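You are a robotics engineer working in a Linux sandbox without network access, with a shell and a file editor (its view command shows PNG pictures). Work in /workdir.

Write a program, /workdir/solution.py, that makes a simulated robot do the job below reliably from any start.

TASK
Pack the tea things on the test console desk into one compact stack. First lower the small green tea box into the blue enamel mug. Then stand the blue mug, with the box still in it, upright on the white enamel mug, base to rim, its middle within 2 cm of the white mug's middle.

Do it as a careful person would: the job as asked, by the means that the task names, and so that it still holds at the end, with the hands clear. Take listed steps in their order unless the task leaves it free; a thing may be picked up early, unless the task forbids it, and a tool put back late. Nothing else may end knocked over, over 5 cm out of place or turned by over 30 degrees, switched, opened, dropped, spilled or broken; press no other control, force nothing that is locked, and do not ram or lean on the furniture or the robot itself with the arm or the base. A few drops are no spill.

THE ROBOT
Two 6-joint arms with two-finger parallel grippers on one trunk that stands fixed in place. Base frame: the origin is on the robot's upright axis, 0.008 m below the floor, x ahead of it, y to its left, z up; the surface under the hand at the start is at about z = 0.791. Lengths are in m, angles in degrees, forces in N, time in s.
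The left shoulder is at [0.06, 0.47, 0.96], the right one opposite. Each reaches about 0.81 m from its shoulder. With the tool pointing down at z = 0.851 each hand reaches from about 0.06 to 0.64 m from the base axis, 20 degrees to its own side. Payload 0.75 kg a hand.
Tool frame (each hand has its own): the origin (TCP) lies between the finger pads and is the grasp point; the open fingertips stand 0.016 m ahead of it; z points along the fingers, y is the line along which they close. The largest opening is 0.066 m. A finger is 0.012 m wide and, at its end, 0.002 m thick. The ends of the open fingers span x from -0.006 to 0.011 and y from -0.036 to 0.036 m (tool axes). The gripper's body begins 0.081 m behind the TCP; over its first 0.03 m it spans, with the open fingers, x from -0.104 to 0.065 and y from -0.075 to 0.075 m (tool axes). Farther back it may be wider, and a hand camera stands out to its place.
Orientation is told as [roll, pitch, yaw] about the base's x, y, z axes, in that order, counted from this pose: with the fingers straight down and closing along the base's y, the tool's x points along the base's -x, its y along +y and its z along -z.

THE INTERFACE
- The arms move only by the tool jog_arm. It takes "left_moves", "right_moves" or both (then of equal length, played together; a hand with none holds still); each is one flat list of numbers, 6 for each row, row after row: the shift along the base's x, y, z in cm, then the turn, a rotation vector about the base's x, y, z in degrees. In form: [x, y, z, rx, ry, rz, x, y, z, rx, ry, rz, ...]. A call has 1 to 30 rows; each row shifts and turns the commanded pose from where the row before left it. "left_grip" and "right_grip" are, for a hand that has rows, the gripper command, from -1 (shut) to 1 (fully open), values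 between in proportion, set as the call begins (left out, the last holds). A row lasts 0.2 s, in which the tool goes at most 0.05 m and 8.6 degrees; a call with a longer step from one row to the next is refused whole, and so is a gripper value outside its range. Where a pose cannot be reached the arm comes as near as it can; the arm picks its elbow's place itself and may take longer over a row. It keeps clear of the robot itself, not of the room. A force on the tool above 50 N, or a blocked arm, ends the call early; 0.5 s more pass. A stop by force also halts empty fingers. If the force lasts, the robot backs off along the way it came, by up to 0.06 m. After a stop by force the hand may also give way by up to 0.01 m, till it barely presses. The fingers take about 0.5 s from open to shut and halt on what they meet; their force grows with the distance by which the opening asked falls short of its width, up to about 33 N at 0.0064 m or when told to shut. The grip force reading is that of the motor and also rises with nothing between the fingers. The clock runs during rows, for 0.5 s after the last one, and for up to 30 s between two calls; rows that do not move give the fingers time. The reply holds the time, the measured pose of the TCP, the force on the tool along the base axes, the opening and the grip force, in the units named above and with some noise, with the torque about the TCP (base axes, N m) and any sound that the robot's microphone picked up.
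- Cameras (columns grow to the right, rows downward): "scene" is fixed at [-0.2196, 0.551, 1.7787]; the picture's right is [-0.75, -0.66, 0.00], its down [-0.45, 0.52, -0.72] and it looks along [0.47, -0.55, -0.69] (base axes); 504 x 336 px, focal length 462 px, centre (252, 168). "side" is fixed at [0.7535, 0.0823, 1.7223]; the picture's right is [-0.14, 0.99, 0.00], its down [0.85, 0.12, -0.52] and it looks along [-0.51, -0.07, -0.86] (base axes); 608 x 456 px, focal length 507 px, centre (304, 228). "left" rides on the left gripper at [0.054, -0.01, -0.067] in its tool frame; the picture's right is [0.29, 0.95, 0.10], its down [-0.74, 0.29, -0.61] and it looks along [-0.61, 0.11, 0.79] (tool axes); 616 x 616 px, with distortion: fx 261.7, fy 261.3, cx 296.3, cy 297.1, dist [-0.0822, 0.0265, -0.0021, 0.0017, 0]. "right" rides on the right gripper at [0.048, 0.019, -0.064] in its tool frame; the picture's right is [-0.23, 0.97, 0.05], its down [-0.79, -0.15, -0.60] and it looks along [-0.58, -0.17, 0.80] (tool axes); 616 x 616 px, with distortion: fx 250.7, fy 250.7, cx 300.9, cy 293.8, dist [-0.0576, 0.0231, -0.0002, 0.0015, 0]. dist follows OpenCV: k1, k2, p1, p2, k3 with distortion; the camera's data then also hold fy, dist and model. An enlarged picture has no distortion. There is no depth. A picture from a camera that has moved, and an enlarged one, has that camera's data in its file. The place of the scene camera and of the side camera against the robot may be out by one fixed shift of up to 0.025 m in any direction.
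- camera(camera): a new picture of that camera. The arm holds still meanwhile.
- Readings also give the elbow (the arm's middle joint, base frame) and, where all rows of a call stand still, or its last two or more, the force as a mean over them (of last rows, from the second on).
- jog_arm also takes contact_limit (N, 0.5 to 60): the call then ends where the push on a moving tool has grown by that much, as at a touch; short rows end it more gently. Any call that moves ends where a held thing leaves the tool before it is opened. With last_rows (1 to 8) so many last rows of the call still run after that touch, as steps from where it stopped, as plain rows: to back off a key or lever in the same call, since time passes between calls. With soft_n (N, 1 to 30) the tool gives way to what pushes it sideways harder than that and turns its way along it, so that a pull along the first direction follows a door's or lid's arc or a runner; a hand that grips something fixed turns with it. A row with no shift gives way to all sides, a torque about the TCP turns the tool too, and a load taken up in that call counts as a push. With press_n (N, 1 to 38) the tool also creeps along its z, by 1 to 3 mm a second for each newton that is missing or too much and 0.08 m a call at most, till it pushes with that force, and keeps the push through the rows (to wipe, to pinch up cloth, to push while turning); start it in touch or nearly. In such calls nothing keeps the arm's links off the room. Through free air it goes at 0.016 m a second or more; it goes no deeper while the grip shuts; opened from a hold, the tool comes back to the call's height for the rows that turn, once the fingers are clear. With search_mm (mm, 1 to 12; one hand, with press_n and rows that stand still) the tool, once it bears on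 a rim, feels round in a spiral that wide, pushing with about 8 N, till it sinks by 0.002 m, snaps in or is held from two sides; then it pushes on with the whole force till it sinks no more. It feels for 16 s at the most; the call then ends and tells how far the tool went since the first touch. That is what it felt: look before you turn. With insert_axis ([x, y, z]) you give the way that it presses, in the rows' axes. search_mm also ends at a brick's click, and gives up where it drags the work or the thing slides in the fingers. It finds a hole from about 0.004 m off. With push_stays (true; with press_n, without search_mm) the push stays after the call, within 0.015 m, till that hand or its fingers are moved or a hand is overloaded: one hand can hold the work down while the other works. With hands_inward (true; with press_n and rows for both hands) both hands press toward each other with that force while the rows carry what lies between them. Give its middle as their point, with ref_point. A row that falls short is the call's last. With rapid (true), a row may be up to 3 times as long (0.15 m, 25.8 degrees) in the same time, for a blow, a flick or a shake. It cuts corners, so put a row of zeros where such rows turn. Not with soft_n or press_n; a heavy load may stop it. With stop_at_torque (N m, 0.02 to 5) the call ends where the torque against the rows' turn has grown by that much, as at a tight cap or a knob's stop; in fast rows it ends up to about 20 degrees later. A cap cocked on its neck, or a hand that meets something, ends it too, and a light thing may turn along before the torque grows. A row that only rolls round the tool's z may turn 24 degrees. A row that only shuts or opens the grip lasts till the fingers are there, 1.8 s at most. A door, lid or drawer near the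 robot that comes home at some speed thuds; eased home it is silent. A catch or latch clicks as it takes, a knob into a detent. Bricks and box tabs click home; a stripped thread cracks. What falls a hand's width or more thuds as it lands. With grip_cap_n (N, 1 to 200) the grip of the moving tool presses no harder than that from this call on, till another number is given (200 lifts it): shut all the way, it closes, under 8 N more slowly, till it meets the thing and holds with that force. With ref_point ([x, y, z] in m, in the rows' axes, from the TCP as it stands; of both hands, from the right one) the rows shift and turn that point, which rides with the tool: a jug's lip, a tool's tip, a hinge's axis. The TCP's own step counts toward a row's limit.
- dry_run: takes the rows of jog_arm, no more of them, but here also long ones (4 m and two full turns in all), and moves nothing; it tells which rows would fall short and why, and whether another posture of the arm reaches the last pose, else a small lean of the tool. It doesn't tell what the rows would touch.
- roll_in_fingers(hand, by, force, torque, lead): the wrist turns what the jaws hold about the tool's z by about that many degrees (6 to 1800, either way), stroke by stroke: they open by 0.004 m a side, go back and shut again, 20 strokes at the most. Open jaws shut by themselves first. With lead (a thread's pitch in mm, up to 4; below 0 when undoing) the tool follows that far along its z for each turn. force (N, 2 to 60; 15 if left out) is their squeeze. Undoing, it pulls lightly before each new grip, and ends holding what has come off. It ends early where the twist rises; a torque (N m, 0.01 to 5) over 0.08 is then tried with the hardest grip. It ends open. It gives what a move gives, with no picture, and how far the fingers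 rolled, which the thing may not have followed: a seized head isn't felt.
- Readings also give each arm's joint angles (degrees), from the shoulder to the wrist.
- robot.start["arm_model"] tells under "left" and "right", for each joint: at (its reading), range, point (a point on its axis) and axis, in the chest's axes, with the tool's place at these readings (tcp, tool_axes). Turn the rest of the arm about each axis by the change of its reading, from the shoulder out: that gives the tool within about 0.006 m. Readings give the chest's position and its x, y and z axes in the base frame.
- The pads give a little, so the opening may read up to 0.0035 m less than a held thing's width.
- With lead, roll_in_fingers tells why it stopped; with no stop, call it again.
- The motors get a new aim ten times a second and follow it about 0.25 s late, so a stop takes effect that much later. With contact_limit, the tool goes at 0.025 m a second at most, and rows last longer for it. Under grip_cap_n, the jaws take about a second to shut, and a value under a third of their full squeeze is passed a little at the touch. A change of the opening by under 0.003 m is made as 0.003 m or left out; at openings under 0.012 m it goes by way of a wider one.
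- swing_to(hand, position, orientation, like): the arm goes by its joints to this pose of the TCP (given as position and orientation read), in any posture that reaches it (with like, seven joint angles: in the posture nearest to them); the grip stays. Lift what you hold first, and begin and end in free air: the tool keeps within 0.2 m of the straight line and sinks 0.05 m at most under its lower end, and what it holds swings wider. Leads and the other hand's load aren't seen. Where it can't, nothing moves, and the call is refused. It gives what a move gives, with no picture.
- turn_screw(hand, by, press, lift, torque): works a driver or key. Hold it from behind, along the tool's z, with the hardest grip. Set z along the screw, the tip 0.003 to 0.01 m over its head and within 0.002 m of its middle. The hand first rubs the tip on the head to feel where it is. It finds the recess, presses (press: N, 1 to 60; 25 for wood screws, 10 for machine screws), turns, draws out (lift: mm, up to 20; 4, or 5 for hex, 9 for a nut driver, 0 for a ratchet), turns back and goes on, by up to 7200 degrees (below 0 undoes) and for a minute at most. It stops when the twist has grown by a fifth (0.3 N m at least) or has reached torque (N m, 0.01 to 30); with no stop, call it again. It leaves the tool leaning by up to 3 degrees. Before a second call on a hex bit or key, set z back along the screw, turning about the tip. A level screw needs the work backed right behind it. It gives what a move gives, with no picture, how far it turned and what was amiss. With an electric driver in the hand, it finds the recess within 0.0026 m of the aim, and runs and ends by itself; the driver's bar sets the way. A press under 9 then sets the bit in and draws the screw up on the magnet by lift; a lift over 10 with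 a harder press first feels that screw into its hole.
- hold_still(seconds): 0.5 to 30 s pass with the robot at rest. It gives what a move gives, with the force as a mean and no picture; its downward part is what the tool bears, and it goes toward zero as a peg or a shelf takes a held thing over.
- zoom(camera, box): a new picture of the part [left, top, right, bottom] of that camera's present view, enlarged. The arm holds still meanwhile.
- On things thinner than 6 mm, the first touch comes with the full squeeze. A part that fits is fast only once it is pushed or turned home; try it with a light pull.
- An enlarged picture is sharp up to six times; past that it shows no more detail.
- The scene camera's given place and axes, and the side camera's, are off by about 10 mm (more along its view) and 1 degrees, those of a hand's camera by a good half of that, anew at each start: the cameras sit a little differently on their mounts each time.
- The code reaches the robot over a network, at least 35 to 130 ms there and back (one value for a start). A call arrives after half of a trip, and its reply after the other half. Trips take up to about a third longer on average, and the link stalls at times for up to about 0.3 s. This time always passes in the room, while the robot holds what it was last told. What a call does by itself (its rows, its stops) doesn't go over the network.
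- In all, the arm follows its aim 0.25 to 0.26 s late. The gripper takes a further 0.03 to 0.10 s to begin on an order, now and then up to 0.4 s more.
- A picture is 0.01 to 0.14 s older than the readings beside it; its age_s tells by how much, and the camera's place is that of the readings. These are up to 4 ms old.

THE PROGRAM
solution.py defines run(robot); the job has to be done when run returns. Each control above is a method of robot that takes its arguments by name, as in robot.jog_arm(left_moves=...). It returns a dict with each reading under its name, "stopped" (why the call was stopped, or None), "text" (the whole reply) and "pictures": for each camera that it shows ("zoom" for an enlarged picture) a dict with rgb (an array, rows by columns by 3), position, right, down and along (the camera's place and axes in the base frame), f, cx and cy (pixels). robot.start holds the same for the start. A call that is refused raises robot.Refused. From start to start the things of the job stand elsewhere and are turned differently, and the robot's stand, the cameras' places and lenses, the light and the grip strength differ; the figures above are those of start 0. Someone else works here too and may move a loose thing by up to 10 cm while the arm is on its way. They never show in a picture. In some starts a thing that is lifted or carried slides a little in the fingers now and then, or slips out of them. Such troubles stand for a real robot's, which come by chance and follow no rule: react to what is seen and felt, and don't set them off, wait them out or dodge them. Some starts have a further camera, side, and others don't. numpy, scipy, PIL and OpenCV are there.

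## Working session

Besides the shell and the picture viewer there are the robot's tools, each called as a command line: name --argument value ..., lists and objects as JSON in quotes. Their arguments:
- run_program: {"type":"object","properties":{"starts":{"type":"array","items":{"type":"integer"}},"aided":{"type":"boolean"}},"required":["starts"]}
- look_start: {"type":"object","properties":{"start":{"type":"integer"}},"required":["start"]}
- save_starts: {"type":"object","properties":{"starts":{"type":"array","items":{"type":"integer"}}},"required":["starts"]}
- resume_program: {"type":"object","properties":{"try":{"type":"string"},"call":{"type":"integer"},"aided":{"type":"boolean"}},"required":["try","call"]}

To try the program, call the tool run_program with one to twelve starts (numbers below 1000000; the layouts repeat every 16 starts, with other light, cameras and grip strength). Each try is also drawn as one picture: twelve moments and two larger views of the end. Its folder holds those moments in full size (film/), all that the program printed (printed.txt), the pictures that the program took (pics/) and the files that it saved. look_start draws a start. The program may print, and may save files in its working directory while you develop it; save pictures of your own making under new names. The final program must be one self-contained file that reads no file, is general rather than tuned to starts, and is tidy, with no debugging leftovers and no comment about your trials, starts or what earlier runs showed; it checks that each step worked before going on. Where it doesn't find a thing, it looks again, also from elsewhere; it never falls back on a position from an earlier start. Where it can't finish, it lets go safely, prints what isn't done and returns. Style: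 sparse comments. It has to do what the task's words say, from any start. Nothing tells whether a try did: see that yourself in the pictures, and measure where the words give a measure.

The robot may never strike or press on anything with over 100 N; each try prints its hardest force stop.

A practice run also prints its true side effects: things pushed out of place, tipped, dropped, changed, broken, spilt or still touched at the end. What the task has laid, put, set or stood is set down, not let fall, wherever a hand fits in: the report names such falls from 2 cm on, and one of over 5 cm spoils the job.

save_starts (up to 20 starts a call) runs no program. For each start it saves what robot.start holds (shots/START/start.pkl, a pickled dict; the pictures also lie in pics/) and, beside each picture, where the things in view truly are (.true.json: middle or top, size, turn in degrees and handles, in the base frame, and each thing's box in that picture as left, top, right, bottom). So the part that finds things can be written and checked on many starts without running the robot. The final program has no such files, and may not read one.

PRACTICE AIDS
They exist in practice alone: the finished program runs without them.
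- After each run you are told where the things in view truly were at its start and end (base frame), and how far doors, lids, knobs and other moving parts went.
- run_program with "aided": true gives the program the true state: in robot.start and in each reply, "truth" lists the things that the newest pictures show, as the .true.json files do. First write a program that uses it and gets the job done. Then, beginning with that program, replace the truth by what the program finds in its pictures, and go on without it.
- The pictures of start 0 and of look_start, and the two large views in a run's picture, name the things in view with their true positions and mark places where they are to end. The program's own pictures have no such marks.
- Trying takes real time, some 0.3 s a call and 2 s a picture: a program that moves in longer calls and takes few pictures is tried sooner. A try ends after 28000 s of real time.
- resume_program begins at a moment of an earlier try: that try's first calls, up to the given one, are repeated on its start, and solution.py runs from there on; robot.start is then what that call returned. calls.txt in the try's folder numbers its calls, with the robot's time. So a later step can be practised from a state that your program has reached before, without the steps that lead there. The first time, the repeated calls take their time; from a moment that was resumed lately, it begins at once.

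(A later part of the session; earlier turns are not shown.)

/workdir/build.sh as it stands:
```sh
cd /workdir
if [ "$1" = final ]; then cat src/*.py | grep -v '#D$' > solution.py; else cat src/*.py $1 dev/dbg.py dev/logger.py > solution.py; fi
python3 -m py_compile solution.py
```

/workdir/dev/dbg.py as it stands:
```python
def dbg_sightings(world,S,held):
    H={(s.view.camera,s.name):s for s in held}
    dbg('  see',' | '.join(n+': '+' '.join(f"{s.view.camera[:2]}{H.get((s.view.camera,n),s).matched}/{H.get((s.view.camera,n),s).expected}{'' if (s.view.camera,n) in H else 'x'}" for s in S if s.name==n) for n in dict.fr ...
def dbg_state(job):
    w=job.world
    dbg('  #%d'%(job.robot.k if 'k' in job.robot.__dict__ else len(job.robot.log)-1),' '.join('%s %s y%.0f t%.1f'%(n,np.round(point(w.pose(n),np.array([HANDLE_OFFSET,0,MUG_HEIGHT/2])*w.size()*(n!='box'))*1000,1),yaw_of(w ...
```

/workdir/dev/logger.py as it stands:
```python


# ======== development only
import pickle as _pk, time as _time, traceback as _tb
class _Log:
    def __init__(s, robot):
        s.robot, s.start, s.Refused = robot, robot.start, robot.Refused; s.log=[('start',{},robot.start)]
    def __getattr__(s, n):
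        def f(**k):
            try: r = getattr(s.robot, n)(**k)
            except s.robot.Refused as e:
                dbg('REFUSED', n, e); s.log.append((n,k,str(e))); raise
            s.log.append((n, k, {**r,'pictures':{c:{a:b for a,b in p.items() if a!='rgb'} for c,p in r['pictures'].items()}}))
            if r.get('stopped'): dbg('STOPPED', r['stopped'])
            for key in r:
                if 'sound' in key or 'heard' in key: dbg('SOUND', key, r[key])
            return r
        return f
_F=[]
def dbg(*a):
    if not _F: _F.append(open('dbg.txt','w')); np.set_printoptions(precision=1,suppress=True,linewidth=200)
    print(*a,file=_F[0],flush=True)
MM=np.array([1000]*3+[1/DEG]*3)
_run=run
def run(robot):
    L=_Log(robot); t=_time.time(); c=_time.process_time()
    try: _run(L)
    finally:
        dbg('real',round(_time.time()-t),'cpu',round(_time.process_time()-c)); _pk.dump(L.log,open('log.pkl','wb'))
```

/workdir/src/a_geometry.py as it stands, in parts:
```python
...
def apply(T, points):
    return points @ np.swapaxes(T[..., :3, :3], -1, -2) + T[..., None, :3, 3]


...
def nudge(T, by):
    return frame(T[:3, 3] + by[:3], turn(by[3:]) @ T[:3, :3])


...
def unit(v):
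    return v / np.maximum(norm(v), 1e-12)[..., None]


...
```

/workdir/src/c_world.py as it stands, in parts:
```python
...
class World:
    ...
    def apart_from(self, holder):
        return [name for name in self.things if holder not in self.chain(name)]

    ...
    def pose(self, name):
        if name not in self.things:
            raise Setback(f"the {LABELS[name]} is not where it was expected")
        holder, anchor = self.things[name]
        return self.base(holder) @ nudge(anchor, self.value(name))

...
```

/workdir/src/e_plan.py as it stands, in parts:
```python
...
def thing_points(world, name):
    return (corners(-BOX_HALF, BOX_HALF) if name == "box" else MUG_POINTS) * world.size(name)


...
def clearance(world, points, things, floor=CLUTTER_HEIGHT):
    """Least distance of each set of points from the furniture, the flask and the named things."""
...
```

View /workdir/runs/009_start6/film.png

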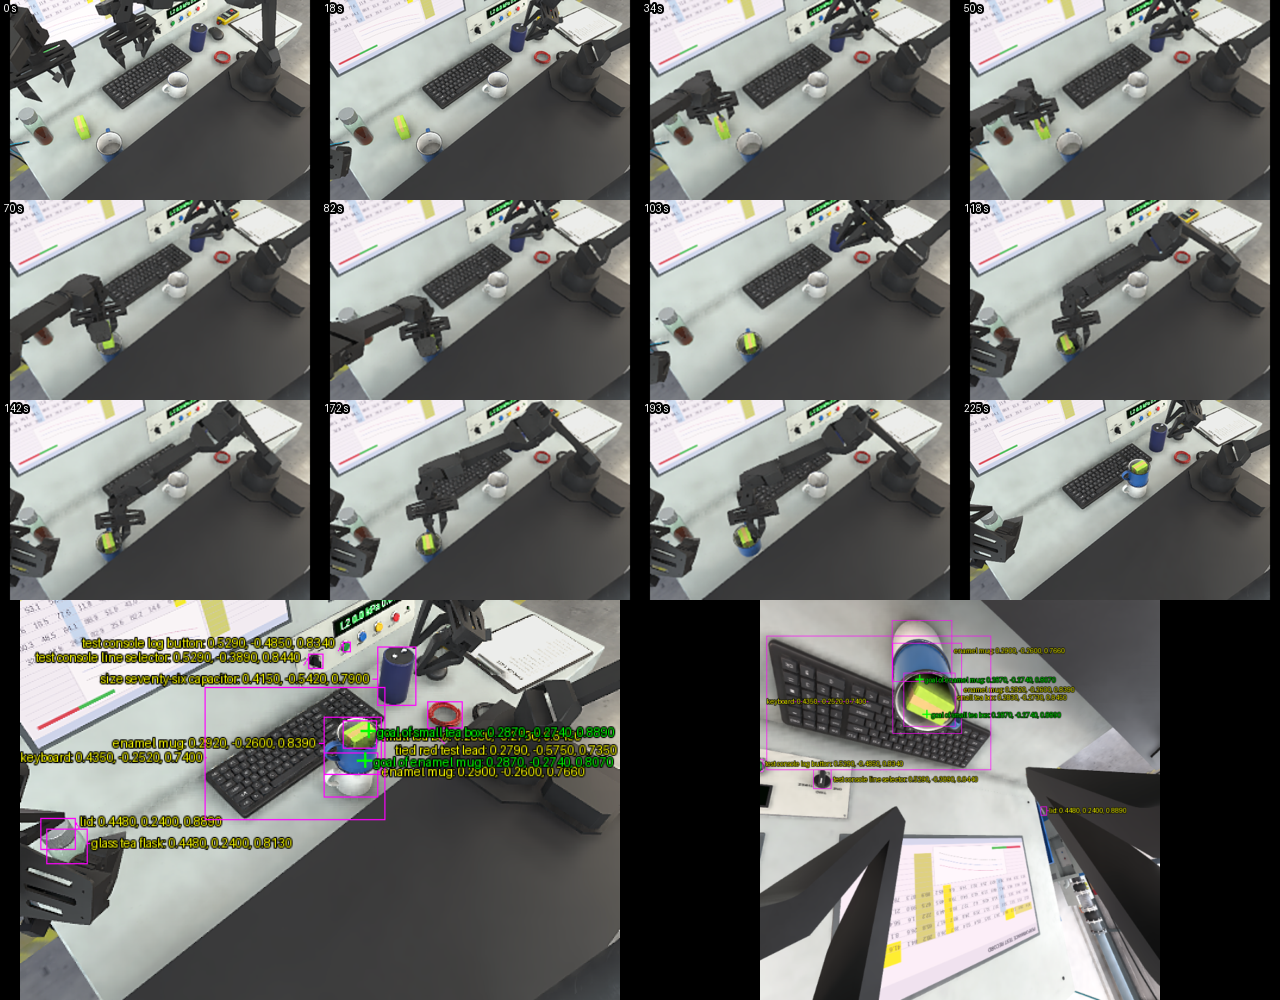

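run_program --starts '[100,101,102,103,104,105,106,107,108,109,110,111]'

```text
start 100: the program ran to its end; ended at 154 s after 150 calls; force stops 0; side effects: none; picture: runs/010_start100/film.png
truly, at the start (base frame, m): small tea box middle [0.525, 0.205, 0.837], turned -68.0 degrees; enamel mug middle [0.383, 0.12, 0.835], turned -42.0 degrees; enamel mug middle [0.343, -0.143, 0.835], turned 44.0 degrees; lid middle [0.466, 0.323, 0.975], turned -128.0 degrees; glass tea flask middle [0.466, 0.323, 0.889], turned -128.0 degrees; keyboard middle [0.522, -0.235, 0.806], turned -84.0 degrees
truly, at the end (base frame, m): small tea box middle [0.332, -0.148, 0.923], turned 173.0 degrees; enamel mug middle [0.342, -0.143, 0.916], turned 48.0 degrees; enamel mug middle [0.343, -0.143, 0.835], turned 44.0 degrees; lid middle [0.466, 0.323, 0.975], turned -128.0 degrees; keyboard middle [0.522, -0.235, 0.806], turned -84.0 degrees; glass tea flask middle [0.466, 0.323, 0.889], turned -128.0 degrees; tied red test lead middle [0.423, -0.608, 0.801], turned -62.0 degrees
Done: the tea box is in the blue mug
Done: the blue mug stands on the white mug

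start 101: the program ran to its end; ended at 162 s after 148 calls; force stops 0; side effects: none; picture: runs/010_start101/film.png
truly, at the start (base frame, m): small tea box middle [0.449, -0.049, 0.773], turned -158.0 degrees; enamel mug middle [0.296, 0.08, 0.77], turned -46.0 degrees; enamel mug middle [0.224, -0.324, 0.77], turned -90.0 degrees; lid middle [0.429, 0.19, 0.899], turned -145.0 degrees; glass tea flask middle [0.429, 0.19, 0.821], turned -145.0 degrees; keyboard middle [0.38, -0.304, 0.745], turned -94.0 degrees; test console line selector middle [0.464, -0.454, 0.85], turned to 60.0 degrees (shut 0.0, open 120.0)
truly, at the end (base frame, m): small tea box middle [0.231, -0.311, 0.851], turned -106.0 degrees; enamel mug middle [0.224, -0.322, 0.844], turned -90.0 degrees; enamel mug middle [0.224, -0.323, 0.77], turned -90.0 degrees; lid middle [0.429, 0.19, 0.899], turned -145.0 degrees; test console line selector middle [0.464, -0.454, 0.85], turned to 60.0 degrees (shut 0.0, open 120.0); keyboard middle [0.38, -0.304, 0.745], turned -94.0 degrees; test console log button middle [0.456, -0.551, 0.84], slid to -0.0 (shut 0.0, open 0.004); glass tea flask middle [0.429, 0.19, 0.821], turned -145.0 degrees; test console print button middle [0.452, -0.61, 0.84], slid to -0.0 (shut 0.0, open 0.004)
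truly, parts that move: test console line selector turns from 0 (shut) to 120 (open) degrees: 60 at the start, 60 to 60 on the way, 60 at the end; test console log button slides from 0 (shut) to 4 (open) mm: -0 at the start, -0 to -0 on the way, -0 at the end; test console print button slides from 0 (shut) to 4 (open) mm: -0 at the start, -0 to -0 on the way, -0 at the end
Done: the tea box is in the blue mug
Done: the blue mug stands on the white mug

start 102: the program ran to its end; ended at 214 s after 224 calls; force stops 0; side effects: none; picture: runs/010_start102/film.png
truly, at the start (base frame, m): small tea box middle [0.376, 0.123, 0.768], turned 160.0 degrees; enamel mug middle [0.256, 0.087, 0.766], turned -29.0 degrees; enamel mug middle [0.29, -0.26, 0.766], turned 77.0 degrees; lid middle [0.448, 0.24, 0.889], turned -125.0 degrees; glass tea flask middle [0.448, 0.24, 0.813], turned -125.0 degrees; keyboard middle [0.434, -0.253, 0.74], turned -90.0 degrees; test console line selector middle [0.529, -0.389, 0.844], turned to 60.0 degrees (shut 0.0, open 120.0)
truly, at the end (base frame, m): small tea box middle [0.289, -0.279, 0.845], turned 22.0 degrees; enamel mug middle [0.294, -0.262, 0.839], turned 58.0 degrees; enamel mug middle [0.29, -0.26, 0.766], turned 77.0 degrees; test console line selector middle [0.529, -0.389, 0.844], turned to 60.0 degrees (shut 0.0, open 120.0); lid middle [0.448, 0.24, 0.889], turned -125.0 degrees; keyboard middle [0.434, -0.253, 0.74], turned -90.0 degrees; size seventy-six capacitor middle [0.415, -0.542, 0.79], turned 88.0 degrees; test console log button middle [0.529, -0.485, 0.834], slid to -0.0 (shut 0.0, open 0.004); tied red test lead middle [0.279, -0.575, 0.735], turned -110.0 degrees
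truly, parts that move: test console line selector turns from 0 (shut) to 120 (open) degrees: 60 at the start, 60 to 60 on the way, 60 at the end; test console print button slides from 0 (shut) to 4 (open) mm: -0 at the start, -0 to -0 on the way, -0 at the end; test console log button slides from 0 (shut) to 4 (open) mm: -0 at the start, -0 to -0 on the way, -0 at the end
Putting the tea box back for a new hold.
Done: the tea box is in the blue mug
Done: the blue mug stands on the white mug

start 103: the program ran to its end; ended at 155 s after 157 calls; force stops 0; side effects: none; picture: runs/010_start103/film.png
truly, at the start (base frame, m): small tea box middle [0.47, 0.191, 0.851], turned -179.0 degrees; enamel mug middle [0.329, 0.147, 0.849], turned -58.0 degrees; enamel mug middle [0.361, -0.175, 0.849], turned 178.0 degrees; lid middle [0.48, 0.39, 1.005], turned -130.0 degrees; glass tea flask middle [0.48, 0.39, 0.912], turned -130.0 degrees; four hundred kilopascal pressure transmitter middle [0.608, 0.295, 0.851], turned 177.0 degrees; keyboard middle [0.52, -0.169, 0.82], turned -85.0 degrees
truly, at the end (base frame, m): small tea box middle [0.374, -0.177, 0.937], turned -23.0 degrees; enamel mug middle [0.36, -0.177, 0.931], turned -175.0 degrees; enamel mug middle [0.361, -0.175, 0.849], turned 178.0 degrees; lid middle [0.48, 0.39, 1.005], turned -130.0 degrees; glass tea flask middle [0.48, 0.39, 0.912], turned -130.0 degrees; tied red test lead middle [0.381, -0.535, 0.814], turned -16.0 degrees; keyboard middle [0.52, -0.169, 0.82], turned -85.0 degrees
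truly, parts that move: test console line selector turns from 0 (shut) to 120 (open) degrees: 60 at the start, 60 to 60 on the way, 60 at the end; test console log button slides from 0 (shut) to 4 (open) mm: -0 at the start, -0 to -0 on the way, -0 at the end; test console print button slides from 0 (shut) to 4 (open) mm: -0 at the start, -0 to -0 on the way, -0 at the end
Done: the tea box is in the blue mug
Done: the blue mug stands on the white mug

start 104: the program ran to its end; ended at 178 s after 167 calls; force stops 0; side effects: none; picture: runs/010_start104/film.png
truly, at the start (base frame, m): small tea box middle [0.544, 0.218, 0.758], turned 130.0 degrees; enamel mug middle [0.284, 0.11, 0.756], turned -32.0 degrees; enamel mug middle [0.301, -0.248, 0.756], turned -20.0 degrees; lid middle [0.45, 0.266, 0.881], turned -43.0 degrees; glass tea flask middle [0.45, 0.266, 0.804], turned -43.0 degrees; keyboard middle [0.453, -0.228, 0.729], turned -88.0 degrees; test console line selector middle [0.61, -0.331, 0.835], turned to 60.0 degrees (shut 0.0, open 120.0)
truly, at the end (base frame, m): small tea box middle [0.289, -0.238, 0.836], turned -35.0 degrees; enamel mug middle [0.3, -0.249, 0.83], turned -26.0 degrees; enamel mug middle [0.3, -0.248, 0.756], turned -20.0 degrees; lid middle [0.45, 0.266, 0.881], turned -43.0 degrees; keyboard middle [0.453, -0.228, 0.729], turned -88.0 degrees; tied red test lead middle [0.296, -0.552, 0.725], turned -57.0 degrees
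truly, parts that move: test console line selector turns from 0 (shut) to 120 (open) degrees: 60 at the start, 60 to 60 on the way, 60 at the end; test console log button slides from 0 (shut) to 4 (open) mm: -0 at the start, -0 to -0 on the way, -0 at the end; test console print button slides from 0 (shut) to 4 (open) mm: -0 at the start, -0 to -0 on the way, -0 at the end; test console clear button slides from 0 (shut) to 4 (open) mm: -0 at the start, -0 to -0 on the way, -0 at the end
Done: the tea box is in the blue mug
Done: the blue mug stands on the white mug

start 105: the program ran to its end; ended at 160 s after 161 calls; force stops 0; side effects: none; picture: runs/010_start105/film.png
truly, at the start (base frame, m): small tea box middle [0.566, -0.065, 0.818], turned 141.0 degrees; enamel mug middle [0.423, 0.028, 0.816], turned -60.0 degrees; enamel mug middle [0.361, -0.155, 0.816], turned 101.0 degrees; lid middle [0.561, 0.155, 0.963], turned -151.0 degrees; glass tea flask middle [0.561, 0.155, 0.874], turned -151.0 degrees
truly, at the end (base frame, m): small tea box middle [0.362, -0.173, 0.903], turned -57.0 degrees; enamel mug middle [0.355, -0.157, 0.895], turned 121.0 degrees; enamel mug middle [0.361, -0.155, 0.816], turned 101.0 degrees; lid middle [0.561, 0.155, 0.963], turned -151.0 degrees; keyboard middle [0.516, -0.375, 0.788], turned -94.0 degrees; glass tea flask middle [0.561, 0.155, 0.874], turned -151.0 degrees
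truly, parts that move: test console line selector turns from 0 (shut) to 120 (open) degrees: 60 at the start, 60 to 60 on the way, 60 at the end
Done: the tea box is in the blue mug
Done: the blue mug stands on the white mug

start 106: the program ran to its end; ended at 151 s after 151 calls; force stops 0; side effects: none; picture: runs/010_start106/film.png
truly, at the start (base frame, m): small tea box middle [0.431, 0.21, 0.724], turned 13.0 degrees; enamel mug middle [0.325, 0.065, 0.721], turned 5.0 degrees; enamel mug middle [0.598, -0.163, 0.721], turned -128.0 degrees; lid middle [0.387, 0.307, 0.853], turned -95.0 degrees; glass tea flask middle [0.387, 0.307, 0.774], turned -95.0 degrees
truly, at the end (base frame, m): small tea box middle [0.609, -0.158, 0.797], turned 29.0 degrees; enamel mug middle [0.604, -0.166, 0.791], turned -100.0 degrees; enamel mug middle [0.598, -0.163, 0.721], turned -127.0 degrees; lid middle [0.387, 0.307, 0.853], turned -95.0 degrees; glass tea flask middle [0.387, 0.307, 0.774], turned -95.0 degrees
truly, parts that move: test console line selector turns from 0 (shut) to 120 (open) degrees: 60 at the start, 60 to 60 on the way, 60 at the end; test console computer door turns from 0 (shut) to 100 (open) degrees: 0 at the start, 0 to 0 on the way, 0 at the end; test console log button slides from 0 (shut) to 4 (open) mm: -0 at the start, -0 to -0 on the way, -0 at the end; test console print button slides from 0 (shut) to 4 (open) mm: -0 at the start, -0 to -0 on the way, -0 at the end
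Done: the tea box is in the blue mug
Done: the blue mug stands on the white mug

start 107: the program ran to its end; ended at 148 s after 150 calls; force stops 0; side effects: none; picture: runs/010_start107/film.png
truly, at the start (base frame, m): small tea box middle [0.485, 0.084, 0.844], turned -75.0 degrees; enamel mug middle [0.348, 0.055, 0.841], turned -53.0 degrees; enamel mug middle [0.276, -0.332, 0.841], turned -67.0 degrees; lid middle [0.534, 0.212, 0.999], turned -49.0 degrees; glass tea flask middle [0.534, 0.212, 0.905], turned -49.0 degrees; keyboard middle [0.537, -0.336, 0.811], turned -90.0 degrees
truly, at the end (base frame, m): small tea box middle [0.271, -0.317, 0.93], turned -104.0 degrees; enamel mug middle [0.275, -0.333, 0.923], turned -75.0 degrees; enamel mug middle [0.276, -0.332, 0.841], turned -67.0 degrees; lid middle [0.534, 0.212, 0.999], turned -49.0 degrees; glass tea flask middle [0.534, 0.212, 0.905], turned -49.0 degrees; tied red test lead middle [0.374, -0.575, 0.808], turned -107.0 degrees; keyboard middle [0.537, -0.336, 0.811], turned -90.0 degrees
truly, parts that move: test console line selector turns from 0 (shut) to 120 (open) degrees: 60 at the start, 60 to 60 on the way, 60 at the end
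Done: the tea box is in the blue mug
Done: the blue mug stands on the white mug

start 108: the program ran to its end; ended at 151 s after 149 calls; force stops 0; side effects: none; picture: runs/010_start108/film.png
truly, at the start (base frame, m): small tea box middle [0.475, -0.029, 0.747], turned 108.0 degrees; enamel mug middle [0.363, 0.024, 0.745], turned -35.0 degrees; enamel mug middle [0.245, -0.157, 0.745], turned 170.0 degrees; lid middle [0.476, 0.202, 0.868], turned -44.0 degrees; glass tea flask middle [0.476, 0.202, 0.793], turned -44.0 degrees; keyboard middle [0.422, -0.296, 0.72], turned -96.0 degrees; test console log button middle [0.491, -0.532, 0.813], slid to -0.0 (shut 0.0, open 0.004); test console print button middle [0.486, -0.589, 0.813], slid to -0.0 (shut 0.0, open 0.004)
truly, at the end (base frame, m): small tea box middle [0.261, -0.166, 0.824], turned 19.0 degrees; enamel mug middle [0.245, -0.158, 0.817], turned 172.0 degrees; enamel mug middle [0.245, -0.157, 0.745], turned 170.0 degrees; lid middle [0.476, 0.202, 0.868], turned -44.0 degrees; test console line selector middle [0.501, -0.437, 0.822], turned to 60.0 degrees (shut 0.0, open 120.0); keyboard middle [0.422, -0.296, 0.72], turned -96.0 degrees; glass tea flask middle [0.476, 0.202, 0.793], turned -44.0 degrees; tied red test lead middle [0.239, -0.552, 0.715], turned -35.0 degrees
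truly, parts that move: test console log button slides from 0 (shut) to 4 (open) mm: -0 at the start, -0 to -0 on the way, -0 at the end; test console print button slides from 0 (shut) to 4 (open) mm: -0 at the start, -0 to -0 on the way, -0 at the end; test console line selector turns from 0 (shut) to 120 (open) degrees: 60 at the start, 60 to 60 on the way, 60 at the end; test console computer door turns from 0 (shut) to 100 (open) degrees: 0 at the start, 0 to 0 on the way, 0 at the end
Done: the tea box is in the blue mug
Done: the blue mug stands on the white mug

start 109: the program ran to its end; ended at 223 s after 217 calls; force stops 0; side effects: none; picture: runs/010_start109/film.png
truly, at the start (base frame, m): small tea box middle [0.419, 0.131, 0.738], turned 103.0 degrees; enamel mug middle [0.418, -0.063, 0.735], turned 3.0 degrees; enamel mug middle [0.614, -0.26, 0.735], turned -58.0 degrees; lid middle [0.365, 0.214, 0.859], turned -59.0 degrees; glass tea flask middle [0.365, 0.214, 0.784], turned -59.0 degrees
truly, at the end (base frame, m): small tea box middle [0.608, -0.252, 0.812], turned -165.0 degrees; enamel mug middle [0.619, -0.254, 0.807], turned -27.0 degrees; enamel mug middle [0.614, -0.26, 0.735], turned -58.0 degrees; lid middle [0.365, 0.214, 0.859], turned -59.0 degrees; glass tea flask middle [0.365, 0.214, 0.784], turned -59.0 degrees
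truly, parts that move: test console computer door turns from 0 (shut) to 100 (open) degrees: 0 at the start, 0 to 0 on the way, 0 at the end; test console line selector turns from 0 (shut) to 120 (open) degrees: 60 at the start, 60 to 60 on the way, 60 at the end; test console log button slides from 0 (shut) to 4 (open) mm: -0 at the start, -0 to -0 on the way, -0 at the end; test console print button slides from 0 (shut) to 4 (open) mm: -0 at the start, -0 to -0 on the way, -0 at the end
Starting over: stopped in row 4 (right hand): the held thing left the tool; the commanded pose is now the measured one
Done: the tea box is in the blue mug
Done: the blue mug stands on the white mug

start 110: the program ran to its end; ended at 146 s after 147 calls; force stops 0; side effects: none; picture: runs/010_start110/film.png
truly, at the start (base frame, m): small tea box middle [0.534, 0.107, 0.846], turned -109.0 degrees; enamel mug middle [0.334, 0.049, 0.843], turned -44.0 degrees; enamel mug middle [0.321, -0.116, 0.843], turned -174.0 degrees; lid middle [0.544, 0.359, 0.987], turned -134.0 degrees; glass tea flask middle [0.544, 0.359, 0.9], turned -134.0 degrees; tied red test lead middle [0.357, -0.329, 0.809], turned -120.0 degrees; keyboard middle [0.55, -0.186, 0.815], turned -89.0 degrees; test console line selector middle [0.654, -0.193, 0.93], turned to 60.0 degrees (shut 0.0, open 120.0)
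truly, at the end (base frame, m): small tea box middle [0.333, -0.12, 0.931], turned 156.0 degrees; enamel mug middle [0.322, -0.12, 0.924], turned -161.0 degrees; enamel mug middle [0.321, -0.116, 0.843], turned -174.0 degrees; tied red test lead middle [0.357, -0.329, 0.809], turned -120.0 degrees; lid middle [0.544, 0.359, 0.987], turned -134.0 degrees; tied black test lead middle [0.394, -0.569, 0.809], turned -16.0 degrees; glass tea flask middle [0.544, 0.359, 0.9], turned -134.0 degrees; computer mouse middle [0.528, -0.494, 0.82], turned -122.0 degrees; keyboard middle [0.55, -0.186, 0.815], turned -89.0 degrees
truly, parts that move: test console line selector turns from 0 (shut) to 120 (open) degrees: 60 at the start, 60 to 60 on the way, 60 at the end; test console log button slides from 0 (shut) to 4 (open) mm: -0 at the start, -0 to -0 on the way, -0 at the end; test console print button slides from 0 (shut) to 4 (open) mm: -0 at the start, -0 to -0 on the way, -0 at the end
Done: the tea box is in the blue mug
Done: the blue mug stands on the white mug

start 111: the program ran to its end; ended at 151 s after 147 calls; force stops 0; side effects: none; picture: runs/010_start111/film.png
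truly, at the start (base frame, m): small tea box middle [0.434, 0.141, 0.748], turned -2.0 degrees; enamel mug middle [0.338, 0.186, 0.745], turned -44.0 degrees; enamel mug middle [0.298, -0.045, 0.745], turned -163.0 degrees; lid middle [0.424, 0.349, 0.866], turned -66.0 degrees; glass tea flask middle [0.424, 0.349, 0.792], turned -66.0 degrees; keyboard middle [0.473, -0.168, 0.721], turned -84.0 degrees; test console line selector middle [0.56, -0.276, 0.822], turned to 60.0 degrees (shut 0.0, open 120.0)
truly, at the end (base frame, m): small tea box middle [0.313, -0.043, 0.823], turned 51.0 degrees; enamel mug middle [0.299, -0.047, 0.817], turned -157.0 degrees; enamel mug middle [0.298, -0.045, 0.745], turned -164.0 degrees; lid middle [0.424, 0.349, 0.866], turned -66.0 degrees; glass tea flask middle [0.424, 0.349, 0.792], turned -66.0 degrees
truly, parts that move: test console line selector turns from 0 (shut) to 120 (open) degrees: 60 at the start, 60 to 60 on the way, 60 at the end; test console log button slides from 0 (shut) to 4 (open) mm: -0 at the start, -0 to -0 on the way, -0 at the end; test console print button slides from 0 (shut) to 4 (open) mm: -0 at the start, -0 to -0 on the way, -0 at the end
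Done: the tea box is in the blue mug
Done: the blue mug stands on the white mug
```

```bash
cd /workdir && for s in 102 109 104; do echo "== $s"; grep 'plan\|held\|LOST\|width\|relay\|STOP\|place err' runs/010_start$s/dbg.txt | cut -c1-110; done; echo; grep -c LOST runs/010*/dbg.txt | tr '\n' ' '; grep -h '^plan\|^real' runs/010*/dbg.txt | awk '{printf "%s ", $0} /^real/{print ""}' | sed 's/plan //g'; grep -B3 -A3 LOST runs/009_start15/dbg.txt | cut -c1-150
```

```text
== 102
plan box 2.6 left blue 7 0.0
width 0.0328 0.0345 8.5
held [ 5.6  0.1 18.9 -0.   0.2  0.7] [ 3.1  0.  19.4] 0.0328
place err [  0.7   2.3 105.7  -0.3  -0.6   0.1] 0.0328
place err [ 0.1 -1.  90.  -0.2 -0.2  0.1] 0.0328
plan box 2.1 left blue 14 0.0
width 0.0331 0.0342 6.7
held [ 0.4 -0.3 -0.1  0.4  0.  -0.1] [-0.4 -0.2 -0.2] 0.0331
place err [ 1.1  0.1 93.7 -0.1  0.2 -1.3] 0.0331
place err [ 0.4 -0.1 86.2  0.2  0.   0.2] 0.0331
plan blue 7.4 right white 27 4.4
width 0.005 0.0046 32.6
held [-1.8  1.8  0.7  0.7 -0.6 -3.3] [ 0.7 -1.3  0.9] 0.0047
place err [-10.8  -2.1  48.    0.    3.5   1.1] 0.004
place err [-1.5  0.2 27.3 -0.4  0.8  3.8] 0.004
== 109
relay 12.297607232338345 12.631672004404448
plan box 12.3 left blue 28 5.1
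width 0.0508 0.0524 7.9
held [-0.6  0.  -0.   0.1 -0.   0.1] [ 0.1 -0.5 -0.3] 0.0508
place err [-0.7 -0.1 91.9 -0.1  0.9  0.6] 0.0508
place err [-1.1  1.  86.5  0.   0.2  0.1] 0.0508
plan blue 1.9 right white 18 1.5
width 0.0035 0.0032 33.1
held [ 1.1 -3.3  0.9  0.9 -0.4 -2.8] [-0.9  1.1  0.1] 0.0035
STOPPED stopped in row 4 (right hand): the held thing left the tool; the commanded pose is now the measured on
SETBACK stopped in row 4 (right hand): the held thing left the tool; the commanded pose is now the measured on
plan blue 3.3 right white 18 1.7
width 0.0041 0.0032 32.9
held [ 0.7  1.3  1.4 -0.9  0.6  0.8] [-0.4 -0.5  0.8] 0.0038
place err [-2.7 -4.  30.3 -0.4 -0.3 -2.1] 0.0038
place err [ 1.7  1.4 28.4  0.2 -0.5 -1.8] 0.0038
== 104
relay 20.234796688101692 19.626323147198793
plan box 20.2 left blue 15 1.5
width 0.0348 0.0345 7.0
held [-0.5 -1.1 -0.4  5.7  0.2 -0.5] [-0.7 -0.6 -0.3] 0.0348
place err [ -2.4   0.6 104.7  -0.3   0.4  -0.1] 0.0348
place err [-0.4 -0.5 88.5 -0.2  0.2 -0.1] 0.0348
plan blue 5.1 right white 27 2.0
width 0.0046 0.0037 29.8
held [ 0.4  2.2 -0.8 -3.2 -0.  -3.9] [-3.4  2.4 -1.2] 0.0046
place err [ 2.5 -1.  43.6 -0.3 -0.8  0.5] 0.0046
place err [-1.  -0.1 27.   0.1  0.2 -0.8] 0.0046

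runs/010_start100/dbg.txt:0 runs/010_start101/dbg.txt:0 runs/010_start102/dbg.txt:0 runs/010_start103/dbg.txt:0 runs/010_start104/dbg.txt:0 runs/010_start105/dbg.txt:0 runs/010_start106/dbg.txt:0 runs/010_start107/dbg.txt:0 runs/010_start108/dbg.txt:0 runs/010_start109/dbg.txt:0 runs/010_start110/dbg.txt:0 runs/010_start111/dbg.txt:0 box 7.3 left blue 6 1.4 blue 5.5 right white 36 2.0 real 232 cpu 15 
box 4.4 right blue 28 0.3 blue 2.8 right white 18 2.0 real 261 cpu 14 
box 2.6 left blue 7 0.0 box 2.1 left blue 14 0.0 blue 7.4 right white 27 4.4 real 347 cpu 17 
box 5.2 left blue 0 0.0 blue 5.6 right white 45 1.6 real 250 cpu 15 
box 20.2 left blue 15 1.5 blue 5.1 right white 27 2.0 real 298 cpu 16 
box 13.7 right blue 35 7.2 blue 3.4 right white 27 1.5 real 243 cpu 15 
box 10.1 left blue 14 5.1 blue 5.6 right white 27 2.6 real 252 cpu 14 
box 3.1 left blue 14 0.0 blue 1.9 right white 18 1.5 real 222 cpu 15 
box 4.8 left blue 35 0.2 blue 2.0 right white 9 1.6 real 252 cpu 15 
box 12.3 left blue 28 5.1 blue 1.9 right white 18 1.5 blue 3.3 right white 18 1.7 real 402 cpu 20 
box 6.4 left blue 29 3.5 blue 2.2 right white 18 1.4 real 238 cpu 16 
box 1.2 left blue 7 0.0 blue 1.7 left white 9 1.4 real 254 cpu 16 
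final err [-0.5 -0.4 55.3 -0.1 -0.3 -0.1] -0.0012
  see box: sc0/11x ri15/15x le60/102x si18/18x
  see box: sc0/11x ri17/17x le60/102x si22/23x
LOST ['box']
  #80 blue [336.8 185.8 743.1] y-42 t0.1 box [326.9 193.8 751. ] y-12 t0.3 white [295.7 -45.3 743.3] y-162 t0.0 s0.898
final err [ 0.8 -1.5 -0.3 -0.4  0.  -0.3] -0.0012
route left [ 17.  37.  62.  79.  83.  99. 111. 124. 137. 153. 165. 169. 165. 155.]
```

```bash
cd /workdir && sed -i 's/^RISE = .*/RISE = {"box": MUG_HEIGHT + 0.032, "blue": 0.052}/' src/e_plan.py && cat > dev/scen_move.py <<'E'


# ======== development only: no side camera, and beliefs shifted as if things had been moved
_plain=run
def run(robot):
    robot.start={**robot.start,'pictures':{c:p for c,p in robot.start['pictures'].items() if c!='side'}}
    rng=np.random.default_rng(int(abs(robot.start['pictures']['scene']['position'][0])*1e6))
    todo=[('move','box','box'),('sits_well','box','blue'),('move','blue','blue'),('sits_well','blue','white')]
    def hook(method):
        old=getattr(Job,method)
        def new(self,*a):
            name=a[0] if method=='move' else a[1]
            for t in todo:
                if t[:2]==(method,name):
                    todo.remove(t); w=self.world; h,A=w.things[t[2]]
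                    for _ in range(50):
                        d=np.r_[unit(rng.normal(size=2))*rng.uniform(0.01,0.1),0,0,0,rng.uniform(-.6,.6)]
                        if clearance(w,apply(nudge(w.pose(t[2]),d),thing_points(w,t[2])),w.apart_from(t[2]),-1)>0.03: break
                    w.things[t[2]]=h,nudge(A,d); dbg('SHIFT',t,d*MM); break
            return old(self,*a)
        setattr(Job,method,new)
    hook('move'); hook('sits_well')
    _plain(robot)
E
./build.sh dev/scen_move.py
```

```text
(no output)
```

run_program --starts '[16,18,21,26]' --aided true

```text
start 16: the program ran to its end; ended at 425 s after 400 calls; force stops 0; side effects: none; picture: runs/011_start16/film.png
truly, at the start (base frame, m): small tea box middle [0.571, 0.063, 0.836], turned -115.0 degrees; enamel mug middle [0.288, 0.108, 0.834], turned -41.0 degrees; enamel mug middle [0.394, -0.104, 0.834], turned -123.0 degrees; lid middle [0.529, 0.295, 0.97], turned -69.0 degrees; glass tea flask middle [0.529, 0.295, 0.886], turned -69.0 degrees; keyboard middle [0.566, -0.251, 0.806], turned -86.0 degrees
truly, at the end (base frame, m): small tea box middle [0.405, -0.093, 0.921], turned -159.0 degrees; enamel mug middle [0.395, -0.105, 0.914], turned -119.0 degrees; enamel mug middle [0.394, -0.104, 0.834], turned -123.0 degrees; lid middle [0.529, 0.295, 0.97], turned -69.0 degrees; tied red test lead middle [0.409, -0.471, 0.8], turned 63.0 degrees; glass tea flask middle [0.529, 0.295, 0.886], turned -69.0 degrees
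truly, parts that move: test console line selector turns from 0 (shut) to 120 (open) degrees: 60 at the start, 60 to 60 on the way, 60 at the end; test console log button slides from 0 (shut) to 4 (open) mm: -0 at the start, -0 to -0 on the way, -0 at the end; test console computer door turns from 0 (shut) to 100 (open) degrees: 0 at the start, 0 to 0 on the way, 0 at the end
Trying again: stopped in row 5 (left hand): the held thing left the tool; the commanded pose is now the measured one
Putting the tea box back for a new hold.
Starting over: a place is out of reach
Trying again: stopped in row 5 (left hand): the held thing left the tool; the commanded pose is now the measured one
Putting the tea box back for a new hold.
Starting over: the blue mug is not where it was expected
Trying again: the blue mug or the white mug is not where it was expected
Trying again: the white mug can't be seen
Trying again: the white mug can't be seen
Putting the blue mug back for a new hold.
Done: the tea box is in the blue mug
Done: the blue mug stands on the white mug

start 18: the program ran to its end; ended at 211 s after 178 calls; force stops 0; side effects: none; picture: runs/011_start18/film.png
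truly, at the start (base frame, m): small tea box middle [0.459, 0.099, 0.744], turned 169.0 degrees; enamel mug middle [0.267, 0.041, 0.742], turned -53.0 degrees; enamel mug middle [0.268, -0.205, 0.742], turned 19.0 degrees; lid middle [0.419, 0.261, 0.879], turned -125.0 degrees; glass tea flask middle [0.419, 0.261, 0.797], turned -125.0 degrees; keyboard middle [0.43, -0.233, 0.717], turned -86.0 degrees; test console line selector middle [0.583, -0.327, 0.818], turned to 60.0 degrees (shut 0.0, open 120.0)
truly, at the end (base frame, m): small tea box middle [0.254, -0.211, 0.82], turned 96.0 degrees; enamel mug middle [0.268, -0.204, 0.814], turned 25.0 degrees; enamel mug middle [0.268, -0.205, 0.742], turned 19.0 degrees; lid middle [0.419, 0.261, 0.879], turned -125.0 degrees; tied red test lead middle [0.3, -0.508, 0.711], turned -61.0 degrees; keyboard middle [0.43, -0.233, 0.717], turned -86.0 degrees; glass tea flask middle [0.419, 0.261, 0.797], turned -125.0 degrees; test console line selector middle [0.583, -0.327, 0.818], turned to 60.0 degrees (shut 0.0, open 120.0)
truly, parts that move: test console line selector turns from 0 (shut) to 120 (open) degrees: 60 at the start, 60 to 60 on the way, 60 at the end; test console log button slides from 0 (shut) to 4 (open) mm: -0 at the start, -0 to -0 on the way, -0 at the end; test console print button slides from 0 (shut) to 4 (open) mm: -0 at the start, -0 to -0 on the way, -0 at the end; test console clear button slides from 0 (shut) to 4 (open) mm: -0 at the start, -0 to -0 on the way, -0 at the end
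Trying again: the tea box or the blue mug is not where it was expected
Starting over: the blue mug is not where it was expected
Trying again: the blue mug or the white mug is not where it was expected
Done: the tea box is in the blue mug
Done: the blue mug stands on the white mug

start 21: the program ran to its end; ended at 323 s after 260 calls; force stops 0; side effects: none; picture: runs/011_start21/film.png
truly, at the start (base frame, m): small tea box middle [0.617, 0.091, 0.813], turned -158.0 degrees; enamel mug middle [0.456, 0.227, 0.811], turned -46.0 degrees; enamel mug middle [0.354, -0.199, 0.811], turned -92.0 degrees; keyboard middle [0.545, -0.178, 0.784], turned -94.0 degrees; lid middle [0.603, 0.356, 0.946], turned -70.0 degrees
truly, at the end (base frame, m): small tea box middle [0.351, -0.187, 0.896], turned -62.0 degrees; enamel mug middle [0.354, -0.199, 0.889], turned -90.0 degrees; enamel mug middle [0.354, -0.199, 0.811], turned -92.0 degrees; tied red test lead middle [0.299, -0.486, 0.778], turned -103.0 degrees; lid middle [0.603, 0.356, 0.946], turned -70.0 degrees
truly, parts that move: test console line selector turns from 0 (shut) to 120 (open) degrees: 60 at the start, 60 to 60 on the way, 60 at the end; test console log button slides from 0 (shut) to 4 (open) mm: -0 at the start, -0 to -0 on the way, -0 at the end; test console print button slides from 0 (shut) to 4 (open) mm: -0 at the start, -0 to -0 on the way, -0 at the end; test console clear button slides from 0 (shut) to 4 (open) mm: -0 at the start, -0 to -0 on the way, -0 at the end
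Starting over: a place is out of reach
Starting over: the blue mug is not where it was expected
Done: the tea box is in the blue mug
Done: the blue mug stands on the white mug

start 26: the program ran to its end; ended at 401 s after 308 calls; force stops 1, the hardest at 50 N; side effects: none; picture: runs/011_start26/film.png
truly, at the start (base frame, m): small tea box middle [0.431, 0.21, 0.724], turned 13.0 degrees; enamel mug middle [0.325, 0.065, 0.721], turned 5.0 degrees; enamel mug middle [0.598, -0.163, 0.721], turned -128.0 degrees; lid middle [0.387, 0.306, 0.853], turned -95.0 degrees; glass tea flask middle [0.387, 0.306, 0.774], turned -95.0 degrees
truly, at the end (base frame, m): small tea box middle [0.639, -0.152, 0.801], turned 34.0 degrees; enamel mug middle [0.635, -0.16, 0.795], turned -94.0 degrees; enamel mug middle [0.597, -0.163, 0.721], turned -128.0 degrees; lid middle [0.387, 0.306, 0.853], turned -95.0 degrees; glass tea flask middle [0.387, 0.306, 0.774], turned -95.0 degrees
truly, parts that move: test console computer door turns from 0 (shut) to 100 (open) degrees: 0 at the start, 0 to 0 on the way, 0 at the end; test console line selector turns from 0 (shut) to 120 (open) degrees: 60 at the start, 60 to 60 on the way, 60 at the end; test console log button slides from 0 (shut) to 4 (open) mm: -0 at the start, -0 to -0 on the way, -0 at the end; test console print button slides from 0 (shut) to 4 (open) mm: -0 at the start, -0 to -0 on the way, -0 at the end; test console clear button slides from 0 (shut) to 4 (open) mm: -0 at the start, -0 to -0 on the way, -0 at the end; test console all stop button slides from 0 (shut) to 4 (open) mm: -0 at the start, -0 to -0 on the way, -0 at the end
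Starting over: the tea box is not where it was expected
Trying again: the tea box or the blue mug is not where it was expected
Starting over: the blue mug is not where it was expected
Trying again: the blue mug or the white mug is not where it was expected
Trying again: the white mug can't be seen
Trying again: the white mug can't be seen
Putting the blue mug back for a new hold.
Starting over: stopped in row 4 (right hand): the force on the tool passed its limit at 50 N (the readings are from after the stop); the commanded pose is now the measured one
Starting over: the blue mug and the white mug and the tea box can't be seen
Starting over: the blue mug and the white mug and the tea box can't be seen
Starting over: the blue mug and the white mug and the tea box can't be seen
Not done: the tea box is in the blue mug
Not done: the blue mug stands on the white mug
```

```bash
cd /workdir && grep -n "SHIFT" runs/011_start26/dbg.txt; awk '/SHIFT.*white/{f=1} f' runs/011_start26/dbg.txt | cut -c1-150 | sed 's/box \[[^]]*\] y[-0-9]* t[0-9.]*//' | head -90
```

```text
10:SHIFT ('move', 'box', 'box') [-35.6 -82.2   0.    0.    0.  -18. ]
33:SHIFT ('sits_well', 'box', 'blue') [-29.7 -60.1   0.    0.    0.  -15.6]
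65:SHIFT ('move', 'blue', 'blue') [-21.  -23.6   0.    0.    0.   -0.9]
90:SHIFT ('sits_well', 'blue', 'white') [ 47.1  13.2   0.    0.    0.  -24.7]
SHIFT ('sits_well', 'blue', 'white') [ 47.1  13.2   0.    0.    0.  -24.7]
  see blue: sc63/83 ri54/72 le94/106
  #156 blue [331.   52.4 752.5] y1 t0.7  white [ 639.3 -148.5  717.5] y-151 t0.0 s0.877
held [ 1.   2.4  0.5  0.8 -0.5  2. ] [1.6 1.4 0.8] 0.0035
route right [  5.  35.  60.  73.  93. 120. 141. 133. 131. 127. 115.  98.  75.  48.]
  see blue: sc73/105 ri63/73 le88/97 | white: sc0/58x ri0/43x le20/78x
  see white: sc0/64x ri0/42x le26/90x
LOST ['white']
  #161 blue [ 644.8 -154.6  839. ] y-99 t1.7  s0.877
RETRY the blue mug or the white mug is not where it was expected
  see blue: sc86/105 ri61/73 le88/98
  #165 blue [ 644.6 -154.2  839. ] y-101 t1.9  s0.877
held [ 0.5  3.7  0.1 -0.7 -1.5  0.5] [ 0.6  3.3 -0.2] 0.0035
  #169 blue [ 644.6 -154.2  839. ] y-101 t1.9  s0.877
  #173 blue [ 644.6 -154.2  839. ] y-101 t1.9  s0.877
  #177 blue [ 644.6 -154.2  839. ] y-101 t1.9  s0.877
  #181 blue [ 644.6 -154.2  839. ] y-101 t1.9  s0.877
RETRY the white mug can't be seen
  see blue: sc84/106 ri61/73 le0/0x
  #185 blue [ 645.3 -154.1  838.9] y-98 t2.2  s0.877
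held [ 0.5  3.9  0.1 -2.2 -1.6 -2.1] [-0.6  4.8 -0.4] 0.0035
  #189 blue [ 645.3 -154.1  838.9] y-98 t2.2  s0.877
  #193 blue [ 645.3 -154.1  838.9] y-98 t2.2  s0.877
  #197 blue [ 645.3 -154.   838.9] y-98 t2.2  s0.877
  #201 blue [ 645.3 -154.   838.9] y-98 t2.2  s0.877
RETRY the white mug can't be seen
route right [ 90. 101. 109. 114. 116. 114. 109. 101.  91.  78.  64.  50.  35.  23.]
STOPPED stopped in row 4 (right hand): the force on the tool passed its limit at 50 N (the readings are from after the stop); the commanded pose is no
SETBACK stopped in row 4 (right hand): the force on the tool passed its limit at 50 N (the readings are from after the stop); the commanded pose is no
STOPPED stopped in row 2 (right hand): the force on the tool changed by as much as was asked; the commanded pose now lies on the row's line, as far al
route right [124. 129. 141. 158. 179. 149. 145. 148. 151. 172. 190. 204. 213. 214.]
  see fingers: ri112/128 le110/112
  see blue: sc27/115x ri66/135x le36/139x
  #221  s0.876
  see fingers: ri110/128 le109/112
  see blue: sc14/114x ri67/133x le17/135x
  #229  s0.876
  see fingers: ri114/128 le98/112
  see box: ri24/100x le32/100x
  #236  s0.875
  see fingers: ri121/128 le105/112
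  see box: sc58/100x ri0/0x le0/0x
  #244  s0.875
SETBACK the blue mug and the white mug and the tea box can't be seen
  see fingers: ri113/128 le109/112
  see blue: sc17/129x ri117/136x le22/137x
  see box: ri46/100x le35/100x
  #254  s0.875
  see fingers: ri112/128 le110/112
  see blue: sc29/130x ri107/134x le26/135x
  #262  s0.875
  see fingers: ri117/128 le99/112
  see blue: sc45/129x ri0/39x le20/134x
  #270  s0.874
  see fingers: ri118/128 le103/112
  see box: sc59/100x ri0/0x le0/0x
  #278  s0.874
SETBACK the blue mug and the white mug and the tea box can't be seen
  see fingers: ri111/128 le109/112
  see blue: sc15/115x ri114/136x le25/137x
  see box: ri44/100x le34/100x
  #288  s0.874
  see fingers: ri112/128 le110/112
  see blue: sc18/128x ri107/134x le11/136x
  see box: ri0/100x le48/100x
  #298  s0.874
  see fingers: ri115/128 le99/112
  #303  s0.874
  see fingers: ri119/128 le102/112
  #308  s0.874
SETBACK the blue mug and the white mug and the tea box can't be seen
real 777 cpu 66
```

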